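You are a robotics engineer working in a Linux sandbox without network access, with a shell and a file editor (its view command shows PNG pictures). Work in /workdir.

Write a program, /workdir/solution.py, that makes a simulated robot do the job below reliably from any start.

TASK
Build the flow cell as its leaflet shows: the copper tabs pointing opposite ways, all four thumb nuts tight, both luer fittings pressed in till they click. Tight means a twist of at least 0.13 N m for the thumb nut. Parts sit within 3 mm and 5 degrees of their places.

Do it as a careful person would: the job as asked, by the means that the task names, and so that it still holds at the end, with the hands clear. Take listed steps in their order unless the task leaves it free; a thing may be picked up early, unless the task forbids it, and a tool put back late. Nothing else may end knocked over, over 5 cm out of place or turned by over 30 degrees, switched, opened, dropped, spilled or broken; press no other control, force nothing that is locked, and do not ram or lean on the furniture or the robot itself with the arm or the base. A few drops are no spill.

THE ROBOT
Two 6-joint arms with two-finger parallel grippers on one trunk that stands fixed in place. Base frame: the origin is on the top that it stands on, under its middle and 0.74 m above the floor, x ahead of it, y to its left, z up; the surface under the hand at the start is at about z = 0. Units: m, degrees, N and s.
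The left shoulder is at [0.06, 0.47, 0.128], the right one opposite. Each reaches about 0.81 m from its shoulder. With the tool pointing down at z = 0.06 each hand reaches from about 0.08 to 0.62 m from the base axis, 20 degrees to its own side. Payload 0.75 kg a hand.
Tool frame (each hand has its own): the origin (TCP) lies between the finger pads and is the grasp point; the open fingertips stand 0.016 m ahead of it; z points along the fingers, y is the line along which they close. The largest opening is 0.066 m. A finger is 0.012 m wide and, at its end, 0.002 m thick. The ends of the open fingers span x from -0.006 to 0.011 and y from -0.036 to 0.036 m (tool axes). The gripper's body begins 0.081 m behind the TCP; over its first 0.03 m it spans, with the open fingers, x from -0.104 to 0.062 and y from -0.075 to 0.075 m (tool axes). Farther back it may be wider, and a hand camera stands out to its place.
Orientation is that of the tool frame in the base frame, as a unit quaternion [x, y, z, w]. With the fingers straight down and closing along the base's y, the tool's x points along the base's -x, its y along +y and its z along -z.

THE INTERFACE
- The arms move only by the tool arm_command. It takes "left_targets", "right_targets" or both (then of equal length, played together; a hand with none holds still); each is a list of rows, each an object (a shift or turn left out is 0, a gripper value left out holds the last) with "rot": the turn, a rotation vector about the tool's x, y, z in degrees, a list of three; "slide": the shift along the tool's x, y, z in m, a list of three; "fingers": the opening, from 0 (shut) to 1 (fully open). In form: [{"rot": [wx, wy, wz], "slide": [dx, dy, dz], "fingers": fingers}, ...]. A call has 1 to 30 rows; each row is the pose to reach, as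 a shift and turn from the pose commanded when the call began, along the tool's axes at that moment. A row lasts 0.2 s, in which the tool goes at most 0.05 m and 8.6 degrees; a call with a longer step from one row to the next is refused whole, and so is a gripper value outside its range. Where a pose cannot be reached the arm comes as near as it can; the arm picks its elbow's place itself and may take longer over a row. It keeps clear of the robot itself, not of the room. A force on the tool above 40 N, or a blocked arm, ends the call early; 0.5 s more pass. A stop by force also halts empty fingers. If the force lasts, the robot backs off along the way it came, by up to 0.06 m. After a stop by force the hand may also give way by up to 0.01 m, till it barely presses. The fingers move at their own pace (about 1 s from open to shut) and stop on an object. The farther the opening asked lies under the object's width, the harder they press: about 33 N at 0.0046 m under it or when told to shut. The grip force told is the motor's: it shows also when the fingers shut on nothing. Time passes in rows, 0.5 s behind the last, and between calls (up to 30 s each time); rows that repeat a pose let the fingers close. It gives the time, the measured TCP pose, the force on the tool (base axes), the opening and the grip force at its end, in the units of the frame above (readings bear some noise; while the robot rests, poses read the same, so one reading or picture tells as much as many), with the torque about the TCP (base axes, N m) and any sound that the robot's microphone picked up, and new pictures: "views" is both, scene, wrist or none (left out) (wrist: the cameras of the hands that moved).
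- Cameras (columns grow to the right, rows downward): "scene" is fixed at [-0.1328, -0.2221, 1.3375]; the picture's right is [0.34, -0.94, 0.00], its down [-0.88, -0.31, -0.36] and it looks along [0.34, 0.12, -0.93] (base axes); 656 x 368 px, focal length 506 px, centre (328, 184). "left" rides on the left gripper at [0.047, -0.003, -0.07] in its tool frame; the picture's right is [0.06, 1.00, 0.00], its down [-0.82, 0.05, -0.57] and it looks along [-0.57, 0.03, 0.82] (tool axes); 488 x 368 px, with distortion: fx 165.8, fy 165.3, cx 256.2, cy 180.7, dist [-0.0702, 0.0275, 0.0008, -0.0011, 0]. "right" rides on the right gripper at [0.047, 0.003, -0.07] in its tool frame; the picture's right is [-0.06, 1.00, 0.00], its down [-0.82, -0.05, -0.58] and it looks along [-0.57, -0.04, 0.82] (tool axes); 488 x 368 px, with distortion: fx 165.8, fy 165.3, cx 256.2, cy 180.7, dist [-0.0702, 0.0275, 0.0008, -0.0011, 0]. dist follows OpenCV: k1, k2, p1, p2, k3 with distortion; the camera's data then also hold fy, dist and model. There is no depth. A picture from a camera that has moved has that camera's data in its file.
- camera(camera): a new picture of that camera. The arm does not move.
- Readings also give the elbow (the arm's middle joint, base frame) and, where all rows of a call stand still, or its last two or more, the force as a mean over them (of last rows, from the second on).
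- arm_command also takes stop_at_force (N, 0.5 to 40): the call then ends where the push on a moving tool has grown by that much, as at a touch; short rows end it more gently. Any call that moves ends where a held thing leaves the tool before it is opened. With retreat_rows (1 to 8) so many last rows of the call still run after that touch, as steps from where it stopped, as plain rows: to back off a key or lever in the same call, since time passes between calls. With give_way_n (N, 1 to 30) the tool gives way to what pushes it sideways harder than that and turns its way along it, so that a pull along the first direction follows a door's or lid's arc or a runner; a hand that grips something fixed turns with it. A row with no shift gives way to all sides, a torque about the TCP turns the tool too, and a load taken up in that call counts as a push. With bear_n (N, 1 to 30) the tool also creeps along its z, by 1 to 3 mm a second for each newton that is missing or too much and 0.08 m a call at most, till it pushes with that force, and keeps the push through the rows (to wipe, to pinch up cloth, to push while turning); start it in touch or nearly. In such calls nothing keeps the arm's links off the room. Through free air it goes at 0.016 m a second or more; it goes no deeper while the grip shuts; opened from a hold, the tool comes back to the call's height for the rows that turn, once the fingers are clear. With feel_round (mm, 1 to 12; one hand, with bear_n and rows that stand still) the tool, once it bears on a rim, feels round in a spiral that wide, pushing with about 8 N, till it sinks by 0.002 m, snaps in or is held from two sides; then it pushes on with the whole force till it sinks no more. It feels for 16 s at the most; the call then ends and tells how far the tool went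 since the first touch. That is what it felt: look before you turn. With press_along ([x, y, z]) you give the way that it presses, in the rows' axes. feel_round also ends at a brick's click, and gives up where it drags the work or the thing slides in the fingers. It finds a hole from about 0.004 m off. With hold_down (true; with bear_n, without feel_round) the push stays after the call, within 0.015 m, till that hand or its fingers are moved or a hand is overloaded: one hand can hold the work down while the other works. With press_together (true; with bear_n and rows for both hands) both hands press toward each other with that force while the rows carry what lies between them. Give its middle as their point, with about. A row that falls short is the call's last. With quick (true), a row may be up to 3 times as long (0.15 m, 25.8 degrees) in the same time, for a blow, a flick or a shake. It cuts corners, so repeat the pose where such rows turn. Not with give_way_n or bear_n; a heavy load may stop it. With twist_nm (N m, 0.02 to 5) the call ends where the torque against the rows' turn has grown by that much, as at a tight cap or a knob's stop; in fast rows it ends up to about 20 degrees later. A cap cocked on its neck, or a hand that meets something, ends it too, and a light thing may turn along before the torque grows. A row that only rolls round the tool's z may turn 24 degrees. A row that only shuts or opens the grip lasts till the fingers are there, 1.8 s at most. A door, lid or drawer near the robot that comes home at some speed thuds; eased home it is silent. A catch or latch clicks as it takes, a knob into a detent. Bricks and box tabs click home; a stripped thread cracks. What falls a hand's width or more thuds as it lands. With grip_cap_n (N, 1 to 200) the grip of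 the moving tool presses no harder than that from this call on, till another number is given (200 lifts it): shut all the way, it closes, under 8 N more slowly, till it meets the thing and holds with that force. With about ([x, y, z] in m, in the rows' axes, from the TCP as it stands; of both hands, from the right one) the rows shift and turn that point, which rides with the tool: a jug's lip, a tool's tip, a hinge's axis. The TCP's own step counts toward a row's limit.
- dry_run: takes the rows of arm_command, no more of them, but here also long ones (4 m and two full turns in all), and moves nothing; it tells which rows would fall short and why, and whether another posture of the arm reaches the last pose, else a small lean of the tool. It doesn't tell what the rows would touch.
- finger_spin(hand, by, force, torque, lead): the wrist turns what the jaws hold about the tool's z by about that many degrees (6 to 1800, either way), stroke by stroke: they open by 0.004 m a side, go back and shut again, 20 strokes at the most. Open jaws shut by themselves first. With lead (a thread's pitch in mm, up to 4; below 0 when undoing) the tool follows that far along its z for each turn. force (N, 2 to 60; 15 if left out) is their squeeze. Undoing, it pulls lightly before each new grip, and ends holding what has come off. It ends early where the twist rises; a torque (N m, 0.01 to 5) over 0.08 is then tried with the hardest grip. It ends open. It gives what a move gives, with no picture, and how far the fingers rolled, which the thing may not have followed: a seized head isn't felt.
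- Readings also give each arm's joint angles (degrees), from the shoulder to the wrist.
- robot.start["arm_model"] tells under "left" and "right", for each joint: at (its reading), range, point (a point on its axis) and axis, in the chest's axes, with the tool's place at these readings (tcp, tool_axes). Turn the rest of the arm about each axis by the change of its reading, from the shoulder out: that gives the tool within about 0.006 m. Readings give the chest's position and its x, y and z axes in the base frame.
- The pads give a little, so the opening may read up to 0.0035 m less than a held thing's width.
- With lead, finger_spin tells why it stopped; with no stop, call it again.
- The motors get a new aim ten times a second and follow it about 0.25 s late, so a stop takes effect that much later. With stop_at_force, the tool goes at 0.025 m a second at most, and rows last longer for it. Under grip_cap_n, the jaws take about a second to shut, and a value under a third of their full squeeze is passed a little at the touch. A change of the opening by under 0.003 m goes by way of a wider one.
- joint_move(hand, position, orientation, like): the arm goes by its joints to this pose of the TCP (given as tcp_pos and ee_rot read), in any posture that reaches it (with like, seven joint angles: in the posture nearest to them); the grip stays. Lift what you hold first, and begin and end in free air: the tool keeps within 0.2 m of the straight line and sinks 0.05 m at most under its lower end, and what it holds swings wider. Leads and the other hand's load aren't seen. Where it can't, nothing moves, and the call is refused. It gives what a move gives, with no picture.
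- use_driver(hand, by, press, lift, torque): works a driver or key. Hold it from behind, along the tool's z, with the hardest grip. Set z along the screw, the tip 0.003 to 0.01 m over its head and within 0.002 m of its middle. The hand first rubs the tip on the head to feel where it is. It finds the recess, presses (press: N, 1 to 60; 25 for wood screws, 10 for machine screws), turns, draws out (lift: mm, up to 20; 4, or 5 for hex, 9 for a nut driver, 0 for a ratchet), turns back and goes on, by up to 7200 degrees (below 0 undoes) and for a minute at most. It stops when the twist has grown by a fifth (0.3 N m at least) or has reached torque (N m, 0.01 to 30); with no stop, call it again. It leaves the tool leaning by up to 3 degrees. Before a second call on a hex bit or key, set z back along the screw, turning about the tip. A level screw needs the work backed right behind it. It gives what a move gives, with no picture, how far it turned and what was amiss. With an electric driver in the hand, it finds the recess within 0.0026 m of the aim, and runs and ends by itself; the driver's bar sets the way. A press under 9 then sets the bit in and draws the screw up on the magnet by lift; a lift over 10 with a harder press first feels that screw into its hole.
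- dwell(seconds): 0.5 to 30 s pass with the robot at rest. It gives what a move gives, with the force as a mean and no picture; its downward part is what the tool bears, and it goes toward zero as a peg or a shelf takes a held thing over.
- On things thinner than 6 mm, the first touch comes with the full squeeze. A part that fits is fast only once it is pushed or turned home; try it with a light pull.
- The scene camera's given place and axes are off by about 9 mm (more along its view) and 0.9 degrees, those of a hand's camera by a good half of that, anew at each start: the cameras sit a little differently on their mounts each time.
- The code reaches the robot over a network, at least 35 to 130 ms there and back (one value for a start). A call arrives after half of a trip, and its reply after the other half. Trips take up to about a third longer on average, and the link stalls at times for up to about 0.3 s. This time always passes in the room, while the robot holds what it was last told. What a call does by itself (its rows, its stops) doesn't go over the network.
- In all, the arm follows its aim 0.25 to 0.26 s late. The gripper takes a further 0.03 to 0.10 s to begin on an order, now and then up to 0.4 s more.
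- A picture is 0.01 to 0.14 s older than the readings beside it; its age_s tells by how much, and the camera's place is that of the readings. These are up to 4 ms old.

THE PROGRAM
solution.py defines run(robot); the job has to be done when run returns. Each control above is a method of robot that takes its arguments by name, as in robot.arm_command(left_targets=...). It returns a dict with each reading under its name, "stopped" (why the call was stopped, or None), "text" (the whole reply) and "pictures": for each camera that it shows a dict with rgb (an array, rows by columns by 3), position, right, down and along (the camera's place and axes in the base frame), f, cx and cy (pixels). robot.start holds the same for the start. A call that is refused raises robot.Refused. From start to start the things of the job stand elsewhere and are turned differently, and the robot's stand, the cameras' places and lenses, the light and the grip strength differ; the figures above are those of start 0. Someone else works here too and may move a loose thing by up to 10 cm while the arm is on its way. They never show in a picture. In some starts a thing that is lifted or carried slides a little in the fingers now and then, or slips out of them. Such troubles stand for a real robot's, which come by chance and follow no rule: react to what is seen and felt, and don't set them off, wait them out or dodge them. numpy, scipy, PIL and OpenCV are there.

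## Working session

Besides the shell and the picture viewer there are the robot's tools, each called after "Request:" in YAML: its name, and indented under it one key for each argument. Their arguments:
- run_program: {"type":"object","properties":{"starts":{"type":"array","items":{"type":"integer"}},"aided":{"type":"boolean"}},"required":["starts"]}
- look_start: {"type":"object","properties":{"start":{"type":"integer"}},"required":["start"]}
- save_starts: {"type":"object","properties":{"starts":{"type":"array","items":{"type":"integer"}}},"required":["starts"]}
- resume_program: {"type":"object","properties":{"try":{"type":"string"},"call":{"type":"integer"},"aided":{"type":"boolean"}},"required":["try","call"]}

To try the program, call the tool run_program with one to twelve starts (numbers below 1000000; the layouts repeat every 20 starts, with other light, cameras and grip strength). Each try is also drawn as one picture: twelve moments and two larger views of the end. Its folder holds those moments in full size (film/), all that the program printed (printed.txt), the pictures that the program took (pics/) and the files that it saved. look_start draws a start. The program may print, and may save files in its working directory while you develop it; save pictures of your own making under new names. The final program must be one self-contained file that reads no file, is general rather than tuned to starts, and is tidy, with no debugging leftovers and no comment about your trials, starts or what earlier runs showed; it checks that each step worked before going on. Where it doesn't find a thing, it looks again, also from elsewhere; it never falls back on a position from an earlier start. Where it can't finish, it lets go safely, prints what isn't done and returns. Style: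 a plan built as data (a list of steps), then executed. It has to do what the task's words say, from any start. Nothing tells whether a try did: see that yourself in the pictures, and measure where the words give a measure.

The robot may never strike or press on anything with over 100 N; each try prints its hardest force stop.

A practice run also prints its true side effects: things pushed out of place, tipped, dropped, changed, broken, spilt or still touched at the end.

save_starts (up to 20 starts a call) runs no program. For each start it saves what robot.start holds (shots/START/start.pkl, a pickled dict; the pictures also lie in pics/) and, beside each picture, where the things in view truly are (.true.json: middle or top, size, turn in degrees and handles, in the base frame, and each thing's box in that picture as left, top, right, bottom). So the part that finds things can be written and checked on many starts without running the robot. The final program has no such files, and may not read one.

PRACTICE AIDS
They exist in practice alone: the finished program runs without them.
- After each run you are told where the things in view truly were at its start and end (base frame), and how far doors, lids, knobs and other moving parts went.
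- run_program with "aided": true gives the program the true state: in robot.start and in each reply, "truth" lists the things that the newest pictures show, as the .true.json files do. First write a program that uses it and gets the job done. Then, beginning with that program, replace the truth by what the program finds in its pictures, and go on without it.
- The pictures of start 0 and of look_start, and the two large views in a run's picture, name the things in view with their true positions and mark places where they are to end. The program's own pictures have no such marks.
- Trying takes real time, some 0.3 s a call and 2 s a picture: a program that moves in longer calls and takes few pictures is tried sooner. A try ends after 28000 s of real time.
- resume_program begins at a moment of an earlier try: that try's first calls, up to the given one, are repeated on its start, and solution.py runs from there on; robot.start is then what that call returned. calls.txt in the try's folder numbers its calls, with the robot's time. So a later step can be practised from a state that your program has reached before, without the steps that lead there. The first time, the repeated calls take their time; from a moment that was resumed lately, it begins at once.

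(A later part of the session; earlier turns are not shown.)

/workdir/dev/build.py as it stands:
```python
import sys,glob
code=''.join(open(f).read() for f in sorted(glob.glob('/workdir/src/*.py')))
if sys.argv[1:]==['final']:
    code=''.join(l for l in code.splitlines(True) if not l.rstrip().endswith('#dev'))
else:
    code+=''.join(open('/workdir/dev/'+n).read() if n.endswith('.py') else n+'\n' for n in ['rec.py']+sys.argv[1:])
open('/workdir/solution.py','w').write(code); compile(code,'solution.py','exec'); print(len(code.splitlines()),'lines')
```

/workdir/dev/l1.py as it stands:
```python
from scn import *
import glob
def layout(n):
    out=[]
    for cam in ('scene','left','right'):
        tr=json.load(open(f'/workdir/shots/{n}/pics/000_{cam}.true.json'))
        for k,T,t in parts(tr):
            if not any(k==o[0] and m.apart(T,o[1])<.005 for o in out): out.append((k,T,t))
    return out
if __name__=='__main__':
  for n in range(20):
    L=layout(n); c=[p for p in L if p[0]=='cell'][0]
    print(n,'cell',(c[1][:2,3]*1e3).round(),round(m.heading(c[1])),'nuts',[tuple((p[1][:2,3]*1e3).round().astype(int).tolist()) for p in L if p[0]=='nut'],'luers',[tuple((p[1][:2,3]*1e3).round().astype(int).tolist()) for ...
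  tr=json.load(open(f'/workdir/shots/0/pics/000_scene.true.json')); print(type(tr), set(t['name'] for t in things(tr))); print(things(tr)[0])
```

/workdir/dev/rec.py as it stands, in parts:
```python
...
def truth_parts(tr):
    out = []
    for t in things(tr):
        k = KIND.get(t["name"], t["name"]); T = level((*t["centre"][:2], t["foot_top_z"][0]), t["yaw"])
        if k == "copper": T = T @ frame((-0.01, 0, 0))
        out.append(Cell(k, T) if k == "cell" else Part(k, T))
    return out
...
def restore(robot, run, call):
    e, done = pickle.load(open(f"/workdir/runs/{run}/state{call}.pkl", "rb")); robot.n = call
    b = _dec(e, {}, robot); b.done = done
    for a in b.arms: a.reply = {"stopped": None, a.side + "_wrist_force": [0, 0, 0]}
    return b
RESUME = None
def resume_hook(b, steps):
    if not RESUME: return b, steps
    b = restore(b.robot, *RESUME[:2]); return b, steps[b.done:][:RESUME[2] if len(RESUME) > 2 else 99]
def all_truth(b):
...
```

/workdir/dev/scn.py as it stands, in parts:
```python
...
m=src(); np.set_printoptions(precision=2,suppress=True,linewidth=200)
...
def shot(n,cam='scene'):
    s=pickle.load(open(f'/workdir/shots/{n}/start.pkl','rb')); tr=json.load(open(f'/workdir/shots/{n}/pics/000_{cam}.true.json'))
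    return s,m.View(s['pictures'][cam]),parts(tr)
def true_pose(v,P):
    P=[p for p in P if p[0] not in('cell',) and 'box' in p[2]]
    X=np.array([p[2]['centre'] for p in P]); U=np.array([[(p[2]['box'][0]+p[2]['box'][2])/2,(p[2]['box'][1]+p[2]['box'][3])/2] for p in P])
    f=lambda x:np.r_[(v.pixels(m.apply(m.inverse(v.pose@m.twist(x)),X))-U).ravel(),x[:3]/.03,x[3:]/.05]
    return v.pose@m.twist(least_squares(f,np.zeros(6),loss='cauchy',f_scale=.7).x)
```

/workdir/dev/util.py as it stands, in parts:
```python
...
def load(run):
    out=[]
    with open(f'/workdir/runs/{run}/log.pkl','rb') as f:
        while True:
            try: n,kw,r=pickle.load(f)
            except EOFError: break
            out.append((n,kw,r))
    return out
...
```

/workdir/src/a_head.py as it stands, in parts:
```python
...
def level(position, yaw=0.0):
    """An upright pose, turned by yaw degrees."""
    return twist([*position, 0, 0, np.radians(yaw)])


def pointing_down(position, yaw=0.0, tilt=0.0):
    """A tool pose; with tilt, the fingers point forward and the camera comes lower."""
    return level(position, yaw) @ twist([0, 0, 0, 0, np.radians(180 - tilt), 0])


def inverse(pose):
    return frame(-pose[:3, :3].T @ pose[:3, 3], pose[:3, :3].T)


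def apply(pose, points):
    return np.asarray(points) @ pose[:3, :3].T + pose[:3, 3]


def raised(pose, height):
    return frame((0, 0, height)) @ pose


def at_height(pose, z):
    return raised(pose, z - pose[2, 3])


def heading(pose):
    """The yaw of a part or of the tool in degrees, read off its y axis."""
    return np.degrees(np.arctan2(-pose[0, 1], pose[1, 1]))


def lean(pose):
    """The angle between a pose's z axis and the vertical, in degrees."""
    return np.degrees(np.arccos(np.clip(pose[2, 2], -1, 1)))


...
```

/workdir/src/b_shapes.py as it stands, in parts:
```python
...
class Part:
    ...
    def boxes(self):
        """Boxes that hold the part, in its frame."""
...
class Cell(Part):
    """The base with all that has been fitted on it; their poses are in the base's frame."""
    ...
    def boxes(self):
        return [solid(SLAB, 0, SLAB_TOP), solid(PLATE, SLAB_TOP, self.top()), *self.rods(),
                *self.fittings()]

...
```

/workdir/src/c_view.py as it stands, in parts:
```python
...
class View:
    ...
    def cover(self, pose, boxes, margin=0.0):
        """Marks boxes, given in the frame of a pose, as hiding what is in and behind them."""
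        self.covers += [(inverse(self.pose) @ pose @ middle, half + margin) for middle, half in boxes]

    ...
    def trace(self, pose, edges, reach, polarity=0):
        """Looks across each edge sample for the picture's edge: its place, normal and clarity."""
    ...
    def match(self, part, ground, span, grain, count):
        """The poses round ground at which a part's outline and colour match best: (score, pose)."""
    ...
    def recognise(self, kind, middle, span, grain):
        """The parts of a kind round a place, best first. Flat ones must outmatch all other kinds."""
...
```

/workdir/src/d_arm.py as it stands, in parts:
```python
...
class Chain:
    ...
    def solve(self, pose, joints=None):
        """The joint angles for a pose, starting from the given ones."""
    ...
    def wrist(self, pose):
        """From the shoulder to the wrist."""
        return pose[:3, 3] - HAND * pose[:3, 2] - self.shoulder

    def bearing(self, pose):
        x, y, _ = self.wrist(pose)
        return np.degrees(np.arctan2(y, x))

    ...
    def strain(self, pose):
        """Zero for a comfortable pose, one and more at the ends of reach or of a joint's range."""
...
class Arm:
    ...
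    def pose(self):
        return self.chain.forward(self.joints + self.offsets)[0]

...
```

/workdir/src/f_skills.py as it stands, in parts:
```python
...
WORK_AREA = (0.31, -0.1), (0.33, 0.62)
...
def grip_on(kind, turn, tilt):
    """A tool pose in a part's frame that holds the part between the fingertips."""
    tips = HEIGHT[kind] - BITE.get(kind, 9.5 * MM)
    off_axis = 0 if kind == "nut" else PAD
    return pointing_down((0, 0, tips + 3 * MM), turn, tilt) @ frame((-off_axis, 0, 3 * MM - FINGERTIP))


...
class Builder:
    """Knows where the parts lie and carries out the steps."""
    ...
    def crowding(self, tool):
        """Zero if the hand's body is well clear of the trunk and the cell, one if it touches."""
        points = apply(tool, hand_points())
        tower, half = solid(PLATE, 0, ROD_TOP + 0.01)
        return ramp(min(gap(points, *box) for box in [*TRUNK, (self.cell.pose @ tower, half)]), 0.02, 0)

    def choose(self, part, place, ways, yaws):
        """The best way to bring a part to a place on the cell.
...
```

```bash
cd /workdir; python3 - <<'E'
s=open('dev/build.py').read()
s=s.replace("else:\n","else:\n    code=code.replace('builder = Builder(robot)','builder = robot if RESUME else Builder(robot)')\n")
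open('dev/build.py','w').write(s)
s=open('dev/rec.py').read()
s=s.replace("b = restore(b.robot, *RESUME[:2])","b = restore(b, *RESUME[:2])")
open('dev/rec.py','w').write(s)
E
cd dev; cat > c10.py <<'E'
from l1 import *
import time,types
from multiprocessing import Pool
cv2.setNumThreads(1); m.log=lambda *a:None
def one(n):
    L=layout(n); s,v,P=shot(n); T=true_pose(v,P); out=[]
    def seen(p):
        q=m.apply(v.pose@m.inverse(T),p[:3,3]); e=v.pose[:3,3]; return e+(q-e)*(p[2,3]-e[2])/(q[2]-e[2])
    ct=[p[1] for p in L if p[0]=='cell'][0]; cell=m.Cell('cell',m.level((*m.WORK_AREA[0],0)))
    F=v.match(cell,cell.pose,m.WORK_AREA[1],.003,2); out.append('cell '+' '.join('%.2f%s'%(sc,'' if np.hypot(*(seen(ct)-p[:3,3])[:2])<.018 else 'X') for sc,p in F))
    cell.pose=ct; v.cover(cell.pose,cell.boxes(),.01)
    memo={}; mt=v.match
    v.match=lambda part,*a:memo.get(part.kind) or memo.setdefault(part.kind,mt(part,*a))
    luers=[]
    for k in m.HEIGHT:
        F=v.recognise(k,*m.WORK_AREA,.003); tr=[seen(p[1]) for p in L if p[0]==k]
        out.append(k[:5]+' '+' '.join('%d%s'%(p.score*100,'' if k=='luer' or any(np.hypot(*(x-p.pose[:3,3])[:2])<.018 for x in tr) else 'X') for p in F if p.score>.5))
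        if k=='luer': luers=[p for p in F if p.score>.68]
    b=m.Builder(types.SimpleNamespace(start=s)); b.cell=cell; cs=[]
    for k,Tp in [(p[0],p[1]) for p in L if p[0]!='cell']+[('luer',p.pose) for p in luers]:
        c=b.choose(m.Part(k,Tp,0),(.036,.021,.07) if k=='nut' else (0,0,.07 if k=='luer' else .045),range(0,360,30) if k=='nut' else (0,180),())
        t=round(180-m.lean(c.grip)); cr=b.crowding(Tp@c.grip)
        if c.cost>.6 or cr>0: cs.append('%s %s %.2f t%d cr%.1f'%(k,c.arm.side[0],c.cost,t,cr))
        if k=='copper': cs.append('Cu'+str([round(float(b.choose(m.Part(k,Tp,0),(0,0,.045),(0,180),[y]).cost),1) for y in (0,180)]))
    st=[min(a.chain.strain(m.pointing_down(p,a.chain.bearing(m.pointing_down(p)))) for a in b.arms) for p in m.apply(ct,np.c_[m.RODS,[.092]*4])]
    return '%d %s\n      %s rods %.2f'%(n,' | '.join(out),'; '.join(cs),max(st))
if __name__=='__main__': print('\n'.join(Pool(2).map(one,range(20))))
E
time python3 c10.py
```

```text
0 cell 0.68 0.29X | coppe 75 73 | graph 70 52 | gaske 82 71 | frame 79 77 | membr 80 | end p 70 | felt 79 | nut 83 82 80 | luer 82 79 51
      Cu[0.8, 0.3]; frame r 0.21 t0 cr0.0; Cu[0.1, 0.3]; nut r 0.81 t20 cr0.1; luer l 0.40 t10 cr0.0 rods 0.19
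1 cell 0.79 0.33X | coppe 77 73 | graph 67 64 | gaske 85 83 | frame 82 75 | membr 77 | end p 71 | felt 74 | nut 81 80 79 79 | luer 79 72 58
      copper l 0.71 t28 cr0.0; Cu[0.8, 0.7]; gasket l 0.73 t28 cr0.0; Cu[0.2, 0.2]; end plate l 0.72 t28 cr0.0; luer r 0.62 t20 cr0.0 rods 0.00
2 cell 0.68 0.30X | coppe 76 75 | graph 70 | gaske 81 | frame 79 79 | membr 82 | end p 64 | felt 82 50X | nut 86 84 82 81 58X | luer 83
      Cu[0.6, 0.4]; frame r 0.19 t0 cr0.0; Cu[0.1, 0.3]; nut r 0.62 t20 cr0.0 rods 0.14
3 cell 0.77 0.30X | coppe 75 72 | graph 73 58 | gaske 82 82 | frame 78 77 | membr 80 | end p 68 | felt 76 | nut 81 79 77 73 | luer 68 61
      Cu[0.6, 0.4]; Cu[0.3, 0.3]; nut r 0.63 t28 cr0.0 rods 0.00
4 cell 0.73 0.39X | coppe 61 | graph 70 60 | gaske 84 72 | frame 82 | membr  | end p 68 | felt 50X | nut 87 86 79 | luer 90 78 53
      Cu[1.1, 0.6]; Cu[0.2, 0.2]; nut l 0.76 t28 cr0.0; luer r 0.09 t0 cr0.0 rods 0.00
5 cell 0.78 0.38X | coppe 74 73 | graph 73 64 | gaske 84 82 | frame 80 78 | membr 80 | end p 73 | felt 79 | nut 86 64 54X | luer 79 74 59
      Cu[0.4, 0.3]; Cu[0.3, 0.2]; luer l 0.67 t20 cr0.0 rods 0.00
6 cell 0.63 0.24X | coppe 75 | graph 70 | gaske 79 | frame 77 60 | membr 51X | end p 58 | felt 52X 51X 50X 50X | nut 86 85 84 78 53X | luer 87 83 53
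      Cu[0.7, 0.5]; Cu[0.3, 0.4]; nut l 0.61 t28 cr0.0; luer l 0.64 t20 cr0.0 rods 0.56
7 cell 0.72 0.30X | coppe 73 73 | graph 70 58 | gaske 82 | frame 79 79 | membr 69 | end p 67 | felt 80 | nut 83 81 81 80 | luer 82 76 55
      Cu[1.2, 0.5]; Cu[0.2, 0.2] rods 0.00
8 cell 0.74 0.34X | coppe 77 73 | graph 73 | gaske 62 | frame 78 73 | membr 78 | end p  | felt 73 52X 51X | nut 85 83 80 79 | luer 85 81 55
      Cu[0.5, 0.3]; frame r 0.23 t0 cr0.0; Cu[0.2, 0.3] rods 0.00
9 cell 0.71 0.33X | coppe 78 75 | graph 72 56 | gaske 82 | frame 79 77 | membr 81 | end p 70 | felt 81 | nut 87 85 80 70 | luer 77 63
      copper l 0.94 t28 cr0.0; Cu[0.9, 1.1]; gasket l 0.92 t28 cr0.0; frame r 0.81 t28 cr0.0; frame r 0.26 t0 cr0.0; gasket l 0.96 t28 cr0.0; graphite l 0.93 t28 cr0.0; Cu[0.2, 0.3]; end plate l 0.95 t28 cr0.0; nut l 0.96 t35 cr0.1; nut r 0.68 t28 cr0.0; luer r 0.39 t10 cr0.0 rods 0.08
10 cell 0.73 0.29X | coppe 74 | graph 71 61 | gaske 83 75 | frame 80 78 | membr 82 | end p 66 | felt  | nut 86 86 85 66X 52 | luer 89 63
      Cu[0.6, 0.5]; graphite r 0.17 t0 cr0.0; Cu[0.2, 0.3] rods 0.47
11 cell 0.78 0.26X | coppe 57 | graph 70 | gaske 83 | frame 81 78 | membr 80 | end p 61 | felt 55X 54X | nut 87 86 83 78 52X | luer 91 88
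      Cu[0.3, 0.2]; Cu[0.3, 0.2]; luer l 0.39 t10 cr0.0 rods 0.05
12 cell 0.74 0.33X | coppe 76 75 | graph 70 57 | gaske 80 80 | frame 77 73 | membr 79 | end p 65 | felt 80 | nut 86 85 79 77 | luer 87 61
      copper r 0.71 t28 cr0.0; Cu[1.1, 0.7]; graphite r 0.16 t0 cr0.0; gasket l 1.75 t35 cr0.0; graphite l 1.55 t28 cr0.0; Cu[0.2, 0.2]; end plate r 1.73 t35 cr0.0 rods 0.00
13 cell 0.82 0.36X | coppe 75 54 | graph 70 | gaske 79 | frame 81 71 | membr 78 | end p 68 | felt 53X | nut 87 87 86 | luer 86 70 59
      Cu[0.7, 0.3]; frame r 0.23 t0 cr0.0; Cu[0.2, 0.3]; nut r 0.72 t28 cr0.0 rods 0.12
14 cell 0.70 0.33X | coppe 76 76 | graph 57 | gaske 80 80 | frame 76 | membr 77 | end p 61 | felt 61 | nut 84 80 75 | luer 89 85
      Cu[0.3, 0.5]; gasket r 1.02 t35 cr0.0; Cu[0.2, 0.3]; nut r 1.27 t35 cr0.0 rods 0.00
15 cell 0.74 0.29X | coppe 75 | graph 72 | gaske 80 53 | frame 76 64 | membr 81 | end p 67 | felt 52X 50X | nut 83 81 77 76 | luer 90 76 55
      copper r 1.22 t35 cr0.0; Cu[1.2, 1.2]; gasket r 0.61 t20 cr0.0; gasket l 1.21 t35 cr0.0; graphite r 0.95 t28 cr0.0; Cu[0.3, 0.3]; end plate l 1.20 t35 cr0.0; nut r 0.50 t10 cr0.1 rods 0.00
16 cell 0.71 0.29X | coppe 75 73 | graph 68 53 | gaske 80 | frame 79 76 | membr 78 | end p 71 | felt 73 | nut 83 82 81 81 | luer 77
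      Cu[0.6, 0.4]; frame r 0.23 t0 cr0.0; Cu[0.2, 0.3] rods 0.20
17 cell 0.76 0.30X | coppe 74 73 | graph 73 58 | gaske 83 82 | frame 80 78 | membr 80 | end p 71 | felt 76 52X | nut 82 81 81 66 | luer 76 76
      Cu[0.7, 0.5]; gasket r 0.83 t28 cr0.0; Cu[0.2, 0.2]; end plate r 0.64 t20 cr0.0; nut r 0.39 t0 cr0.2 rods 0.00
18 cell 0.82 0.37X | coppe 76 | graph 70 | gaske 80 | frame 76 57 | membr 77 | end p 67 | felt 53X | nut 83 83 82 80 | luer 88
      Cu[0.4, 0.3]; frame r 0.21 t0 cr0.0; Cu[0.1, 0.2] rods 0.00
19 cell 0.53 0.36X | coppe 74 71 | graph 73 57 | gaske 81 80 | frame 74 69 | membr 58 | end p 73 | felt 61 58X | nut 73 67 64 53X | luer 53
      Cu[0.5, 0.3]; frame r 0.21 t0 cr0.0; Cu[0.1, 0.3]; nut r 0.03 t0 cr0.0; nut l 0.67 t28 cr0.0 rods 0.01
real	4m51.292s
user	8m54.008s
sys	0m4.766s
```

```bash
cd /workdir/dev; cat > c11.py <<'E'
from l1 import *
import types
m.log=lambda *a:None
for n in (12,15,14,9):
    L=layout(n); s=pickle.load(open(f'/workdir/shots/{n}/start.pkl','rb')); b=m.Builder(types.SimpleNamespace(start=s)); ct=[p[1] for p in L if p[0]=='cell'][0]; b.cell=m.Cell('cell',ct)
    print(n,'cell',ct[:2,3],m.heading(ct))
    for k,T,_ in L:
        if k=='cell': continue
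        c=b.choose(m.Part(k,T,0),(0,0,.045),(0,180) if k!='nut' else range(0,360,30),())
        if c.cost<.9: continue
        print('  ',k,T[:2,3],round(m.heading(T)))
        for a in b.arms:
            o=[]
            for tilt in (20,28,35,45,55):
                tk=min(np.linalg.norm(a.chain.wrist(m.raised(T,.02)@m.grip_on(k,t,tilt))) for t in ((0,180) if k!='nut' else range(0,360,30)))
                gv=min(np.linalg.norm(a.chain.wrist(ct@m.level((0,0,.092),w)@m.grip_on(k,0,tilt))) for w in (0,180))
                o.append('%d: %d/%d'%(tilt,tk*1e3,gv*1e3))
            print('      ',a.side,o)
E
python3 c11.py
```

```text
12 cell [ 0.3  -0.14] -95.0
   gasket [0.31 0.21] -66
       right ['20: 684/388', '28: 664/364', '35: 649/343', '45: 629/315', '55: 613/291']
       left ['20: 314/616', '28: 286/590', '35: 264/568', '45: 233/540', '55: 208/515']
   graphite [0.36 0.1 ] -66
       right ['20: 611/389', '28: 595/365', '35: 582/344', '45: 566/316', '55: 554/292']
       left ['20: 426/617', '28: 398/591', '35: 375/569', '45: 344/540', '55: 318/515']
   end plate [0.23 0.17] -66
       right ['20: 622/391', '28: 600/367', '35: 583/346', '45: 560/318', '55: 542/293']
       left ['20: 294/618', '28: 265/592', '35: 239/570', '45: 204/541', '55: 174/516']
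15 cell [ 0.35 -0.13] 140.0
   copper [0.2  0.19] 90
       right ['20: 614/476', '28: 586/477', '35: 563/478', '45: 532/480', '55: 507/482']
       left ['20: 277/624', '28: 252/597', '35: 231/575', '45: 205/546', '55: 183/520']
   gasket [0.39 0.19] -90
       right ['20: 680/476', '28: 655/477', '35: 634/478', '45: 607/480', '55: 585/482']
       left ['20: 401/624', '28: 384/597', '35: 371/575', '45: 355/546', '55: 343/520']
   graphite [0.39 0.06] -90
       right ['20: 577/477', '28: 553/478', '35: 533/479', '45: 508/481', '55: 487/483']
       left ['20: 480/624', '28: 459/598', '35: 441/576', '45: 419/546', '55: 402/521']
   end plate [0.29 0.19] -90
       right ['20: 643/479', '28: 616/479', '35: 593/480', '45: 564/482', '55: 540/484']
       left ['20: 335/626', '28: 315/599', '35: 298/577', '45: 277/547', '55: 261/522']
14 cell [ 0.14 -0.24] 14.0
   gasket [0.44 0.04] -90
       right ['20: 590/267', '28: 568/256', '35: 550/246', '45: 527/234', '55: 508/225']
       left ['20: 533/725', '28: 513/722', '35: 497/720', '45: 476/717', '55: 459/715']
   nut [0.4  0.12] -54
       right ['20: 620/274', '28: 592/262', '35: 568/252', '45: 537/240', '55: 511/230']
       left ['20: 423/728', '28: 395/724', '35: 371/722', '45: 339/719', '55: 313/717']
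9 cell [ 0.31 -0.05] -176.0
   copper [0.25 0.27] 83
       right ['20: 701/483', '28: 672/468', '35: 648/455', '45: 618/440', '55: 592/427']
       left ['20: 257/573', '28: 242/564', '35: 231/556', '45: 218/547', '55: 211/540']
   gasket [0.32 0.13] -97
       right ['20: 600/483', '28: 573/468', '35: 550/455', '45: 520/440', '55: 495/427']
       left ['20: 393/573', '28: 374/564', '35: 359/556', '45: 341/547', '55: 327/540']
   gasket [0.43 0.25] -97
       right ['20: 747/483', '28: 720/468', '35: 698/455', '45: 670/440', '55: 646/427']
       left ['20: 417/573', '28: 409/564', '35: 402/556', '45: 395/547', '55: 391/540']
   graphite [0.41 0.12] -97
       right ['20: 635/484', '28: 609/469', '35: 587/456', '45: 559/441', '55: 536/427']
       left ['20: 466/574', '28: 451/565', '35: 438/557', '45: 423/548', '55: 412/540']
   end plate [0.34 0.26] -97
       right ['20: 719/485', '28: 692/470', '35: 668/458', '45: 638/442', '55: 613/428']
       left ['20: 337/575', '28: 325/566', '35: 317/558', '45: 307/549', '55: 301/541']
   nut [ 0.43 -0.03] 64
       right ['20: 517/485', '28: 489/470', '35: 466/458', '45: 436/442', '55: 411/429']
       left ['20: 555/576', '28: 526/566', '35: 502/559', '45: 471/549', '55: 445/541']
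```

```bash
cd /workdir/dev; cat > c12.py <<'E'
from l1 import *
import types
m.log=lambda *a:None
np.set_printoptions(precision=2)
for n in (12,15,14,9):
    L=layout(n); s=pickle.load(open(f'/workdir/shots/{n}/start.pkl','rb')); b=m.Builder(types.SimpleNamespace(start=s)); ct=[p[1] for p in L if p[0]=='cell'][0]; b.cell=m.Cell('cell',ct)
    if n==12: print(np.degrees(b.arms[0].chain.limits).round().tolist())
    for k,T,_ in L:
        if k=='cell': continue
        c=b.choose(m.Part(k,T,0),(0,0,.045),(0,180) if k!='nut' else range(0,360,30),())
        if c.cost<1: continue
        print(n,k,c.arm.side,round(180-m.lean(c.grip)))
        for P in (T@c.grip,m.at_height(T@c.grip,.115),ct@c.seat@c.grip,m.at_height(ct@c.seat@c.grip,.115)):
            print('     ',np.degrees(c.arm.chain.solve(P)).round(),round(c.arm.chain.strain(P),2),round(np.linalg.norm(c.arm.chain.wrist(P))*1e3))
E
python3 c12.py
```

```text
[[-175.0, 175.0], [-104.0, 70.0], [2.0, 178.0], [-175.0, 175.0], [-105.0, 126.0], [-175.0, 175.0]]
12 gasket left 35
      [ 37.   2. 141.  71.  17. -95.] 0.85 259
      [ 37. -12. 133.  32.  32. -53.] 0.0 294
      [ 63.  47.  56.  24.  48. -44.] 0.19 559
      [ 63.  45.  49.  21.  57. -39.] 0.46 573
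12 graphite left 28
      [ 47.  19. 110.  20.  26. -35.] 0.29 395
      [ 47.  10. 103.  13.  40. -27.] 0.0 420
      [ 64.  52.  44.  16.  60. -36.] 0.63 581
      [ 64.  52.  34.  15.  71. -33.] 0.91 594
12 end plate right 35
      [ 68.  56.  45.  29.  58. -57.] 0.72 580
      [ 68.  54.  32.  26.  70. -50.] 0.94 596
      [ 42.   6. 125.  48.  31. -81.] 0.0 330
      [ 42.  -1. 121.  38.  39. -68.] 0.0 350
15 copper right 35
      [ 75.  51.  56.  13.  40. -23.] 0.39 561
      [ 75.  46.  46.  11.  54. -19.] 0.57 578
      [ 65.  29.  90. -35.  74. 119.] 0.0 467
      [ 65.  24.  86. -34.  82. 113.] 0.0 483
15 gasket left 35
      [  26.   18.  116.   51.   41. -102.] 0.0 368
      [ 26.   7. 110.  40.  53. -86.] 0.0 393
      [ 70.  49.  53. -22.  49.  40.] 0.33 566
      [ 70.  47.  45. -19.  58.  36.] 0.6 579
15 end plate left 35
      [  35.    6.  133.   58.   34. -103.] 0.0 294
      [ 35.  -6. 127.  41.  46. -81.] 0.0 323
      [ 70.  49.  52. -22.  50.  39.] 0.36 568
      [ 70.  47.  45. -19.  58.  36.] 0.6 579
14 gasket right 35
      [ 46.  48.  62.  32.  49. -61.] 0.18 548
      [ 46.  43.  53.  27.  61. -53.] 0.32 565
      [101. -11. 148. -47.  52. 119.] 0.0 224
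      [101. -21. 141. -40.  64. 106.] 0.0 255
14 nut right 35
      [ 59.  53.  53.   6.  40. -10.] 0.5 566
      [59. 48. 43.  5. 54. -9.] 0.68 583
      [101. -14. 147. -45.  54. 117.] 0.0 229
      [101. -21. 142. -39.  64. 106.] 0.0 255
```

```bash
cd /workdir; python3 dev/build.py
```

```text
1596 lines
```

Request:
run_program:
  starts: [1,12,19,6]
  aided: true

```text
start 1: the program ran to its end; ended at 1539 s after 735 calls; force stops 1, the hardest at 48 N; side effects: none; picture: runs/022_start1/film.png
truly, at the start (base frame, m): cell base middle [0.239, -0.125, 0.041], turned -89.0 degrees; copper collector middle [0.234, 0.219, 0.016], turned 70.0 degrees; graphite electrode middle [0.26, -0.275, 0.018], turned -90.0 degrees; gasket middle [0.273, 0.062, 0.016], turned -110.0 degrees; flow frame middle [0.188, 0.092, 0.019], turned -110.0 degrees; membrane plate middle [0.26, -0.4, 0.016], turned -90.0 degrees; flow frame middle [0.35, -0.275, 0.019], turned -90.0 degrees; gasket middle [0.4, 0.149, 0.016], turned -110.0 degrees; graphite electrode middle [0.357, 0.031, 0.018], turned -110.0 degrees; copper collector middle [0.35, -0.41, 0.016], turned -90.0 degrees; end plate middle [0.315, 0.179, 0.02], turned -110.0 degrees; carbon felt block middle [0.44, -0.275, 0.019], turned -90.0 degrees; thumb nut middle [0.395, -0.177, 0.008], turned 164.0 degrees; thumb nut middle [0.465, -0.164, 0.008], turned 155.0 degrees; thumb nut middle [0.319, -0.175, 0.008], turned 44.0 degrees; thumb nut middle [0.365, -0.112, 0.008], turned 125.0 degrees
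truly, at the end (base frame, m): cell base middle [0.239, -0.126, 0.041], turned -89.0 degrees; copper collector middle [0.239, -0.116, 0.058], turned 92.0 degrees; graphite electrode middle [0.239, -0.126, 0.028], turned 91.0 degrees; gasket middle [0.239, -0.126, 0.032], turned -88.0 degrees; flow frame middle [0.238, -0.126, 0.046], turned -89.0 degrees; membrane plate middle [0.238, -0.126, 0.042], turned -89.0 degrees; flow frame middle [0.239, -0.126, 0.037], turned -89.0 degrees; gasket middle [0.239, -0.126, 0.051], turned 92.0 degrees; graphite electrode middle [0.239, -0.126, 0.055], turned -89.0 degrees; copper collector middle [0.239, -0.136, 0.025], turned -88.0 degrees; end plate middle [0.239, -0.126, 0.064], turned 92.0 degrees; thumb nut middle [0.217, -0.091, 0.077], turned -153.0 degrees; thumb nut middle [0.259, -0.09, 0.077], turned -142.0 degrees; thumb nut middle [0.218, -0.163, 0.077], turned 10.0 degrees; thumb nut middle [0.26, -0.162, 0.077], turned 172.0 degrees; luer fitting middle [0.484, -0.066, 0.015], turned 59.0 degrees
stack gasket: the gasket doesn't show from near by
stack gasket: the cell is out of sight
stack copper: the base isn't where it was
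stack copper: the base isn't where it was
stack end plate: the base isn't where it was
stack end plate: the base isn't where it was
screw_on 2: the cell is out of sight
screw_on 2: the cell is out of sight
screw_on 2: the cell is out of sight
tighten 0: the fingers slipped on the nut before it was tight
tighten 0: the fingers slipped on the nut before it was tight
tighten 0: the fingers slipped on the nut before it was tight
tighten 0: the fingers slipped on the nut before it was tight
tighten 0: the fingers slipped on the nut before it was tight
tighten 0: the fingers slipped on the nut before it was tight
Not done: tighten 0, tighten 1, tighten 2, tighten 3, press_in 0, press_in 1

start 12: the program ran to its end; ended at 593 s after 272 calls; force stops 0; side effects: none; picture: runs/022_start12/film.png
truly, at the start (base frame, m): cell base middle [0.304, -0.139, 0.041], turned -95.0 degrees; copper collector middle [0.142, 0.145, 0.016], turned 114.0 degrees; graphite electrode middle [0.28, -0.306, 0.018], turned -89.0 degrees; gasket middle [0.28, 0.059, 0.016], turned -66.0 degrees; flow frame middle [0.198, 0.022, 0.019], turned -66.0 degrees; membrane plate middle [0.281, -0.431, 0.016], turned -89.0 degrees; flow frame middle [0.37, -0.305, 0.019], turned -89.0 degrees; gasket middle [0.31, 0.21, 0.016], turned -66.0 degrees; graphite electrode middle [0.362, 0.097, 0.018], turned -66.0 degrees; copper collector middle [0.371, -0.44, 0.016], turned -89.0 degrees; end plate middle [0.229, 0.173, 0.02], turned -66.0 degrees; carbon felt block middle [0.46, -0.304, 0.019], turned -89.0 degrees; thumb nut middle [0.153, -0.202, 0.008], turned 39.0 degrees; thumb nut middle [0.417, -0.181, 0.008], turned -126.0 degrees; thumb nut middle [0.396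, -0.081, 0.008], turned 74.0 degrees; thumb nut middle [0.212, -0.093, 0.008], turned 84.0 degrees
truly, at the end (base frame, m): cell base middle [0.304, -0.139, 0.041], turned -95.0 degrees; copper collector middle [0.144, 0.145, 0.016], turned 114.0 degrees; graphite electrode middle [0.304, -0.139, 0.029], turned 86.0 degrees; gasket middle [0.304, -0.139, 0.032], turned -95.0 degrees; flow frame middle [0.303, -0.139, 0.047], turned -95.0 degrees; membrane plate middle [0.304, -0.139, 0.042], turned -94.0 degrees; flow frame middle [0.304, -0.139, 0.037], turned -94.0 degrees; gasket middle [0.313, 0.209, 0.016], turned -64.0 degrees; graphite electrode middle [0.363, 0.095, 0.018], turned -66.0 degrees; copper collector middle [0.303, -0.149, 0.025], turned -94.0 degrees; end plate middle [0.23, 0.173, 0.02], turned -66.0 degrees; carbon felt block middle [0.303, -0.139, 0.046], turned -94.0 degrees; thumb nut middle [0.153, -0.202, 0.008], turned 39.0 degrees; thumb nut middle [0.417, -0.181, 0.008], turned -126.0 degrees; thumb nut middle [0.396, -0.081, 0.008], turned 74.0 degrees; thumb nut middle [0.212, -0.093, 0.008], turned 84.0 degrees
stack gasket: the gasket doesn't show from near by
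stack gasket: the cell is out of sight
stack gasket: the cell is out of sight
stack gasket: the cell is out of sight
stack gasket: the cell is out of sight
stack gasket: the cell is out of sight
Not done: stack gasket, stack graphite, stack copper, stack end plate, screw_on 0, screw_on 1, screw_on 2, screw_on 3, tighten 0, tighten 1, tighten 2, tighten 3, press_in 0, press_in 1

start 19: the program ran to its end; ended at 1138 s after 420 calls; force stops 1, the hardest at 40 N; side effects: none; picture: runs/022_start19/film.png
truly, at the start (base frame, m): cell base middle [0.289, -0.034, 0.041], turned -82.0 degrees; copper collector middle [0.225, 0.261, 0.016], turned 91.0 degrees; graphite electrode middle [0.187, -0.187, 0.018], turned -92.0 degrees; gasket middle [0.317, 0.127, 0.016], turned -89.0 degrees; flow frame middle [0.227, 0.126, 0.019], turned -89.0 degrees; membrane plate middle [0.183, -0.312, 0.016], turned -92.0 degrees; flow frame middle [0.277, -0.19, 0.019], turned -92.0 degrees; gasket middle [0.406, 0.254, 0.016], turned -89.0 degrees; graphite electrode middle [0.407, 0.129, 0.018], turned -89.0 degrees; copper collector middle [0.272, -0.325, 0.016], turned -92.0 degrees; end plate middle [0.316, 0.252, 0.02], turned -89.0 degrees; carbon felt block middle [0.367, -0.193, 0.019], turned -92.0 degrees; thumb nut middle [0.423, 0.013, 0.008], turned 72.0 degrees; thumb nut middle [0.165, 0.028, 0.008], turned -35.0 degrees; thumb nut middle [0.382, 0.003, 0.008], turned 81.0 degrees; thumb nut middle [0.394, -0.079, 0.008], turned 62.0 degrees
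truly, at the end (base frame, m): cell base middle [0.293, -0.031, 0.041], turned -78.0 degrees; copper collector middle [0.234, 0.255, 0.016], turned 92.0 degrees; graphite electrode middle [0.293, -0.031, 0.029], turned -78.0 degrees; gasket middle [0.307, 0.121, 0.034], turned -88.0 degrees; flow frame middle [0.292, -0.03, 0.047], turned -78.0 degrees; membrane plate middle [0.294, -0.031, 0.042], turned -78.0 degrees; flow frame middle [0.294, -0.03, 0.037], turned -78.0 degrees; gasket middle [0.293, -0.031, 0.032], turned -78.0 degrees; graphite electrode middle [0.416, 0.125, 0.018], turned -88.0 degrees; copper collector middle [0.295, -0.041, 0.025], turned -78.0 degrees; end plate middle [0.323, 0.248, 0.02], turned -89.0 degrees; carbon felt block middle [0.294, -0.03, 0.05], turned -79.0 degrees; thumb nut middle [0.423, 0.013, 0.008], turned 72.0 degrees; thumb nut middle [0.165, 0.028, 0.008], turned -35.0 degrees; thumb nut middle [0.382, 0.003, 0.008], turned 81.0 degrees; thumb nut middle [0.394, -0.079, 0.008], turned 62.0 degrees
stack gasket: the fingers didn't get hold of the gasket
stack gasket: the cell is out of sight
stack gasket: the cell is out of sight
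stack gasket: no gasket is to be seen
stack gasket: no gasket is to be seen
stack gasket: no gasket is to be seen
stack gasket: no gasket is to be seen
stack gasket: no gasket is to be seen
stack gasket: no gasket is to be seen
Not done: stack gasket, stack graphite, stack copper, stack end plate, screw_on 0, screw_on 1, screw_on 2, screw_on 3, tighten 0, tighten 1, tighten 2, tighten 3, press_in 0, press_in 1

start 6: the program ran to its end; ended at 547 s after 273 calls; force stops 0; side effects: none; picture: runs/022_start6/film.png
truly, at the start (base frame, m): cell base middle [0.361, -0.033, 0.041], turned -66.0 degrees; copper collector middle [0.26, 0.25, 0.016], turned 90.0 degrees; graphite electrode middle [0.262, -0.228, 0.018], turned -84.0 degrees; gasket middle [0.35, 0.115, 0.016], turned -90.0 degrees; flow frame middle [0.26, 0.115, 0.019], turned -90.0 degrees; membrane plate middle [0.275, -0.352, 0.016], turned -84.0 degrees; flow frame middle [0.352, -0.218, 0.019], turned -84.0 degrees; gasket middle [0.44, 0.24, 0.016], turned -90.0 degrees; graphite electrode middle [0.44, 0.115, 0.018], turned -90.0 degrees; copper collector middle [0.366, -0.353, 0.016], turned -84.0 degrees; end plate middle [0.35, 0.24, 0.02], turned -90.0 degrees; carbon felt block middle [0.441, -0.209, 0.019], turned -84.0 degrees; thumb nut middle [0.569, 0.257, 0.008], turned 173.0 degrees; thumb nut middle [0.144, -0.028, 0.008], turned -142.0 degrees; thumb nut middle [0.231, -0.02, 0.008], turned 47.0 degrees; thumb nut middle [0.132, 0.04, 0.008], turned 98.0 degrees
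truly, at the end (base frame, m): cell base middle [0.361, -0.033, 0.041], turned -66.0 degrees; copper collector middle [0.285, 0.24, 0.016], turned 90.0 degrees; graphite electrode middle [0.361, -0.033, 0.029], turned -66.0 degrees; gasket middle [0.327, 0.106, 0.017], turned -91.0 degrees; flow frame middle [0.282, 0.107, 0.019], turned -90.0 degrees; membrane plate middle [0.275, -0.352, 0.016], turned -84.0 degrees; flow frame middle [0.352, -0.218, 0.019], turned -84.0 degrees; gasket middle [0.446, 0.231, 0.034], turned -90.0 degrees; graphite electrode middle [0.464, 0.105, 0.018], turned -91.0 degrees; copper collector middle [0.366, -0.042, 0.025], turned -66.0 degrees; end plate middle [0.372, 0.23, 0.02], turned -89.0 degrees; carbon felt block middle [0.441, -0.209, 0.019], turned -84.0 degrees; thumb nut middle [0.569, 0.257, 0.008], turned 173.0 degrees; thumb nut middle [0.144, -0.028, 0.008], turned -142.0 degrees; thumb nut middle [0.231, -0.02, 0.008], turned 47.0 degrees; thumb nut middle [0.132, 0.04, 0.008], turned 98.0 degrees
stack graphite: the graphite won't go in
stack graphite: the cell is out of sight
stack graphite: the graphite won't go in
stack graphite: the cell is out of sight
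stack graphite: the cell is out of sight
stack gasket: the cell is out of sight
stack gasket: the cell is out of sight
stack gasket: the fingers didn't get hold of the gasket
stack gasket: the cell is out of sight
stack gasket: the cell is out of sight
stack gasket: the fingers didn't get hold of the gasket
Not done: stack gasket, stack frame, stack membrane, stack frame, inlay felt, stack gasket, stack graphite, stack copper, stack end plate, screw_on 0, screw_on 1, screw_on 2, screw_on 3, tighten 0, tighten 1, tighten 2, tighten 3, press_in 0, press_in 1
```

```bash
cd /workdir; cat > dev/tr.sh <<'E'
#!/bin/bash
# tr.sh RUN [from-pattern] [n] : compact trace
awk '/ camera /{n=$2; next} /^      ->|settle|SAVED/{next} /^   load/{l=" | load " $2 " " $3; next} /^   learn/{printf "%s learn %s %s %s %s%s\n", n,$2,$3,$4,$5,l; l=""; next} /NOT SEEN/{print n, $0 l; l=""; next} {print}' /workdir/runs/$1/trace.txt | tr -s ' ' | cut -c1-190
E
chmod +x dev/tr.sh; dev/tr.sh 022_start6 | grep -v truth | head -150; grep SAVED runs/022_start1/trace.txt | tail -1
```

```text
STEP calibrate right attempt 0 call 0
mount [ 46.7 4.5 -73.3 -27.4 -28.7 90.4]
STEP calibrate left attempt 0 call 5
mount [ 46.7 -2. -59.5 -28. -26.8 84.7]
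STEP locate cell attempt 0 call 10
 candidate cell 0.76 [337. -1. 0. 114.5 0. ]
14 learn cell 0.97 242 innov
STEP stack copper attempt 0 call 14
 candidate copper 0.75 [ 340. -310. 15. -82.1 0. ]
 candidate copper 0.75 [235. 272. 15. 88.4 0. ]
CHOICE copper right 0.27 tilt 0 [ 340. -310. 15. -82.1 0. ] call 16
 spot copper [ 340. -310. 15. -82.1 0. ] [(np.float32(0.78), array([ 367.5, -345. , -88.7]))]
18 learn copper 1.0 180 innov
CHOICE copper right 0.27 tilt 0 [ 366.8 -345.4 15. -87.9 0. ] call 18
20 learn copper 0.99 180 innov
 at grip [ 0.1 -0.3 -0.7 0.2 -0.1 0.2]
 width 0.0571 32.6
26 learn cell 0.86 21 innov | load 0.96 162
29 learn cell 0.95 26 innov | load 0.97 162
 miss [-0.8 0.5 0.3 0.3 -0. 0.2] [1.5, 2.6, 1.5]
 dip 0 [0. 0.] [0. 0.]
32 learn cell 0.94 27 innov | load 0.9 162
 miss [-1.1 0.1 -8.5 0.3 0.5 0.1] [0.2, 2.8, 2.8]
 down [-1.6 0.7 9.5 0.2 0.3 0.1] [0.8, 2.3, 2.0]
36 learn cell 0.95 189 innov
 CHECK copper 0.99 135 [ 0.4 0.4 -1.3 -0.9 -0.2 0.6]
STEP stack graphite attempt 0 call 36
 candidate graphite 0.7 [ 238. -199. 15. 93.9 0. ]
 candidate graphite 0.6 [415. 146. 15. 86.1 0. ]
CHOICE graphite right 0.25 tilt 0 [ 238. -199. 15. 93.9 0. ] call 38
 spot graphite [ 238. -199. 15. 93.9 0. ] [(np.float32(0.72), array([ 265.5, -229. , 93.3]))]
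40 learn graphite 1.0 162 innov
CHOICE graphite right 0.26 tilt 0 [ 263.8 -229.1 15.1 95.7 0.1] call 40
42 learn graphite 0.99 162 innov
 at grip [-1.1 -0.3 -0.4 -0.3 0. 0.1]
 width 0.0569 32.9
47 learn cell 0.89 29 innov | load 0.9 148
52 learn cell 0.86 29 innov | load 0.87 147
 miss [-0.2 -0.8 -0.7 0.4 -0. -0.3] [5.8, 11.4, 0.5]
 dip 0 [0. 0.] [0. 0.]
55 learn cell 0.84 31 innov | load 0.88 147
 miss [ 0.8 -0.3 -0.6 -1. -1.4 0.3] [3.6, 7.0, 7.9]
 dip 1 [-0.3 0.1] [-0. 0.]
58 learn cell 0.9 29 innov | load 0.88 147
 miss [-0.6 -0.7 -1. -0.8 -1.7 0.1] [3.0, 7.2, 8.9]
 dip 2 [-0.1 0.4] [ 0. -0.]
61 learn cell 0.79 29 innov | load 0.9 147
 miss [ 0.2 1.4 -3.1 -0.4 -0.5 0.6] [3.0, 6.2, 6.6]
 dip 3 [-0.2 -0.1] [0.3 0.4]
64 learn cell 0.9 29 innov | load 0.9 147
 miss [-0. -0.6 -0. -0.6 -0.5 0.1] [5.3, 8.5, 6.0]
 dip 4 [-0.1 0.3] [-0.7 -0.1]
66 learn cell 0.85 27 innov | load 0.9 147
 miss [-1.6 -1.5 -0. -0.6 -0.5 0.2] [5.0, 8.1, 5.6]
 dip 5 [0.3 0.8] [ 0.7 -0.5]
69 learn cell 0.83 29 innov | load 0.89 147
 miss [ 0.9 -0.6 -0.4 -1.1 -1.1 0.1] [4.2, 5.4, 9.3]
 dip 6 [0.3 0.9] [-0.3 1. ]
72 learn cell 0.89 28 innov | load 0.89 147
 miss [-0.3 1.6 -3. -0.8 -0.6 0.6] [4.1, 6.0, 7.3]
 dip 7 [0.3 0.6] [-0.5 -1. ]
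75 learn cell 0.84 29 innov | load 0.9 147
 miss [ 0.2 -1.3 -0. -0.7 -0.5 0.3] [5.1, 8.1, 5.8]
TROUBLE stack graphite the graphite won't go in
STEP stack graphite attempt 1 call 76
78 learn cell 0.92 27 innov | load 0.92 147
81 learn cell 0.77 27 innov | load 0.88 147
 miss [-0.3 -0.5 1.6 -0. -0.2 -0. ] [5.6, 6.4, 1.6]
 dip 0 [0. 0.] [0. 0.]
83 learn cell 0.89 27 innov | load 0.88 147
 miss [-0.2 -0.3 -1.1 -0.6 -2.6 0.1] [5.4, 7.3, 8.0]
 dip 1 [0.1 0.1] [-0. 0.]
85 learn cell 0.75 25 innov | load 0.92 147
 miss [-0.2 -0.6 -0.7 -0.5 -2. -0. ] [6.3, 7.5, 7.5]
 dip 2 [0.2 0.4] [ 0. -0.]
87 learn cell 0.76 25 innov | load 0.94 147
 miss [-0.2 -0.6 -0.4 -0.9 -1.9 -0.3] [5.4, 7.5, 8.3]
 dip 3 [0.2 0.6] [0.3 0.4]
89 learn cell 0.65 23 innov | load 0.87 147
 miss [ 0.1 0.1 -0.5 -0.6 -2. -0.2] [5.9, 7.3, 7.6]
 dip 4 [0.3 0.7] [-0.7 -0.1]
91 learn cell 0.74 23 innov | load 0.89 147
 miss [ 0.7 0.1 -0.9 -0.9 -2.2 0.1] [5.8, 7.6, 8.7]
 dip 5 [-0.3 0.6] [ 0.7 -0.5]
93 NOT SEEN cell 0.43 23 | load 0.91 147
TROUBLE stack graphite the cell is out of sight
STEP stack graphite attempt 2 call 98
CHOICE graphite right 0.28 tilt 0 [ 263.8 -228.5 15. 95.9 0. ] call 98
 spot graphite [ 263.8 -228.5 15. 95.9 0. ] [(np.float32(0.71), array([ 263.8, -228.5, 93.3]))]
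100 learn graphite 0.97 162 innov
CHOICE graphite right 0.28 tilt 0 [ 263.4 -229.6 14.9 95.4 0.1] call 100
102 learn graphite 0.97 162 innov
 at grip [ 0. 0.2 0.1 -0. 0.3 -0.3]
 width 0.0572 33.2
107 learn cell 0.91 30 innov | load 0.94 148
111 learn cell 0.84 29 innov | load 0.88 148
 miss [-0.4 -0.8 -0.9 0.1 -0. 0.1] [7.7, 11.3, -0.7]
 dip 0 [0. 0.] [0. 0.]
113 learn cell 0.96 29 innov | load 0.9 147
 miss [-0.5 -0.7 0.6 -0.5 -0.1 0. ] [5.0, 6.5, 5.3]
 dip 1 [0.2 0.3] [-0. 0.]
115 learn cell 0.9 31 innov | load 0.86 148
 miss [ 0.3 -0.9 0.3 -0.8 -0.5 -0. ] [5.4, 8.1, 5.3]
 dip 2 [0.1 0.6] [ 0. -0.]
117 learn cell 0.89 30 innov | load 0.88 148
 miss [-0.2 -0.8 0.2 -0.6 -0.4 -0.1] [5.3, 7.9, 6.0]
 dip 3 [0.2 1. ] [0.3 0.4]
120 learn cell 0.87 31 innov | load 0.87 148
 miss [ 0.4 -0.4 -0.4 -0.7 -1.4 -0.1] [4.4, 6.3, 7.2]
 dip 4 [0.2 1.3] [-0.7 -0.1]
122 learn cell 0.85 29 innov | load 0.86 148
 miss [-1.4 -0.2 0.4 -0.5 -0.3 -0.3] [4.4, 7.3, 6.0]
 dip 5 [0.5 1.3] [ 0.7 -0.5]
125 learn cell 0.84 31 innov | load 0.88 147
 miss [ 1.1 -0.8 0.1 -0.7 -0.7 0.1] [4.2, 7.1, 8.9]
 dip 6 [0.3 1.4] [-0.3 1. ]
128 learn cell 0.9 29 innov | load 0.9 147
 miss [ 0.1 1.8 -1.9 -1. -0.5 0.2] [3.6, 6.3, 8.2]
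 dip 7 [0.2 1.1] [-0.5 -1. ]
130 learn cell 0.89 29 innov | load 0.85 147
 miss [-0.4 -0.2 0.3 -0.7 -0.4 0.2] [4.9, 8.9, 5.4]
TROUBLE stack graphite the graphite won't go in
STEP stack graphite attempt 3 call 131
133 learn cell 0.89 28 innov | load 0.91 147
137 learn cell 0.84 29 innov | load 0.87 148
 miss [-0.2 0.1 0.4 0.4 0.1 -0. ] [3.9, 6.9, 0.6]
 dip 0 [0. 0.] [0. 0.]
139 learn cell 0.83 29 innov | load 0.89 148
 miss [ 0.1 -0.3 -0.6 -0.4 -1.9 -0. ] [4.2, 7.8, 7.1]
 dip 1 [-0. 0.1] [-0. 0.]
141 learn cell 0.86 29 innov | load 0.86 148
 miss [ 1.4 -0.7 0.2 -0.5 -0.4 0.2] [5.1, 9.8, 7.0]
 dip 2 [-0.6 0.4] [ 0. -0.]
143 learn cell 0.8 27 innov | load 0.87 148
 miss [-0.3 -0.5 -0.6 -0.4 -1.8 0.1] [4.4, 6.9, 6.1]
 dip 3 [-0.5 0.6] [0.3 0.4]
145 learn cell 0.8 27 innov | load 0.88 148
 miss [-0. 0.7 -0.7 -0.5 -1.9 -0. ] [2.2, 4.1, 6.1]
 dip 4 [-0.4 0.5] [-0.7 -0.1]
147 learn cell 0.76 25 innov | load 0.88 149
 miss [ 0.3 -0. -0.2 -0.3 -1.3 0.1] [4.0, 7.5, 6.6]
 dip 5 [-0.8 0.5] [ 0.7 -0.5]
149 learn cell 0.71 25 innov | load 0.89 148
 miss [ 0.9 -1. -0.2 -0.5 -1.2 -0.1] [4.7, 10.0, 6.9]
 dip 6 [-0.8 0.7] [-0.3 1. ]
151 learn cell 0.72 25 innov | load 0.89 148
 miss [-0.3 1.2 -0.8 -0.6 -2.7 0. ] [4.8, 8.0, 6.7]
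 dip 7 [-0.8 0.6] [-0.5 -1. ]
153 NOT SEEN cell 0.55 23 | load 0.88 148
TROUBLE stack graphite the cell is out of sight
SAVED 731 clock 1532.4 real 1995 cpu 195 {'arm_command': (549, 1591), 'camera': (182, 179)}
```

```bash
cd /workdir; for s in 1 12 19 6; do echo $s $(stat -c %w runs/022_start$s/trace.txt | cut -c12-19) $(stat -c %y runs/022_start$s/trace.txt | cut -c12-19); grep SAVED runs/022_start$s/trace.txt | tail -1; done; cd dev; cat > tp.py <<'E'
# tp.py RUN calls : truth of what is over the cell, in the cell's frame
from util import *
run=sys.argv[1]; a=[int(x) for x in sys.argv[2].split('-')]
for i,(n,kw,r) in enumerate(load(run)):
    i=r.get('n',i)
    if n!='camera' or not a[0]<=i<=a[-1] or not r.get('truth'): continue
    T=r['truth']; T=T['things'] if isinstance(T,dict) else T
    c=[t for t in T if t['name']=='cell base']
    if c: C=c[0]
    elif 'C' not in dir(): continue
    y=np.radians(C['yaw']); R=np.array([[np.cos(y),np.sin(y)],[-np.sin(y),np.cos(y)]])
    near=sorted([t for t in T if t['name']!='cell base' and np.hypot(*np.subtract(t['centre'][:2],C['centre'][:2]))<.08],key=lambda t:-t['centre'][2])[:int(sys.argv[3]) if len(sys.argv)>3 else 1]
    print(i,C['centre'][:2],C['yaw'],[(t['name'][:8],(R@np.subtract(t['centre'][:2],C['centre'][:2])*1e3).round(1).tolist(),t['foot_top_z'],(t['yaw']-C['yaw']+90)%180-90,t['tilt']) for t in near])
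E
python3 tp.py 022_start6 26-75; python3 fits.py 022_start6 14,29,36,47,52,93 - 3 520
```

```text
1 22:15:25 22:48:44
SAVED 731 clock 1532.4 real 1995 cpu 195 {'arm_command': (549, 1591), 'camera': (182, 179)}
12 22:15:26 22:26:19
SAVED 265 clock 578.3 real 642 cpu 132 {'arm_command': (173, 378), 'camera': (92, 101)}
19 22:15:25 22:37:33
SAVED 418 clock 1132.5 real 1324 cpu 501 {'arm_command': (249, 622), 'camera': (169, 168)}
6 22:15:23 22:25:12
SAVED 269 clock 541.0 real 584 cpu 95 {'arm_command': (165, 361), 'camera': (104, 112)}
26 [0.361, -0.033] -66.0 [('copper c', [13.4, 0.6], [0.103, 0.108], 0.0, 2)]
29 [0.361, -0.033] -66.0 [('copper c', [11.2, 0.5], [0.086, 0.089], 1.0, 0)]
32 [0.361, -0.033] -66.0 [('copper c', [10.8, -0.4], [0.073, 0.075], 1.0, 0)]
36 [0.361, -0.033] -66.0 [('copper c', [10.3, 0.9], [0.024, 0.026], 0.0, 0)]
38 [0.361, -0.033] -66.0 [('copper c', [10.3, 0.9], [0.024, 0.026], 0.0, 0)]
40 [0.361, -0.033] -66.0 [('copper c', [10.3, 0.9], [0.024, 0.026], 0.0, 0)]
42 [0.361, -0.033] -66.0 [('copper c', [10.3, 0.9], [0.024, 0.026], 0.0, 0)]
47 [0.361, -0.033] -66.0 [('graphite', [0.0, 0.0], [0.11, 0.116], 0.0, 0)]
52 [0.361, -0.033] -66.0 [('graphite', [-0.1, 2.2], [0.086, 0.091], -2.0, 0)]
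55 [0.361, -0.033] -66.0 [('graphite', [-1.0, 2.6], [0.08, 0.088], -2.0, 2)]
58 [0.361, -0.033] -66.0 [('graphite', [-0.1, 2.2], [0.079, 0.088], -2.0, 2)]
61 [0.361, -0.033] -66.0 [('graphite', [0.0, 0.0], [0.078, 0.084], -1.0, 1)]
64 [0.361, -0.033] -66.0 [('graphite', [-0.1, 2.2], [0.081, 0.088], -2.0, 1)]
66 [0.361, -0.033] -66.0 [('graphite', [1.6, 3.7], [0.081, 0.088], -2.0, 1)]
69 [0.361, -0.033] -66.0 [('graphite', [-1.0, 2.6], [0.08, 0.088], -2.0, 2)]
72 [0.361, -0.033] -66.0 [('graphite', [0.0, 0.0], [0.078, 0.085], -1.0, 1)]
75 [0.361, -0.033] -66.0 [('graphite', [0.3, 3.1], [0.081, 0.088], -2.0, 1)]
```

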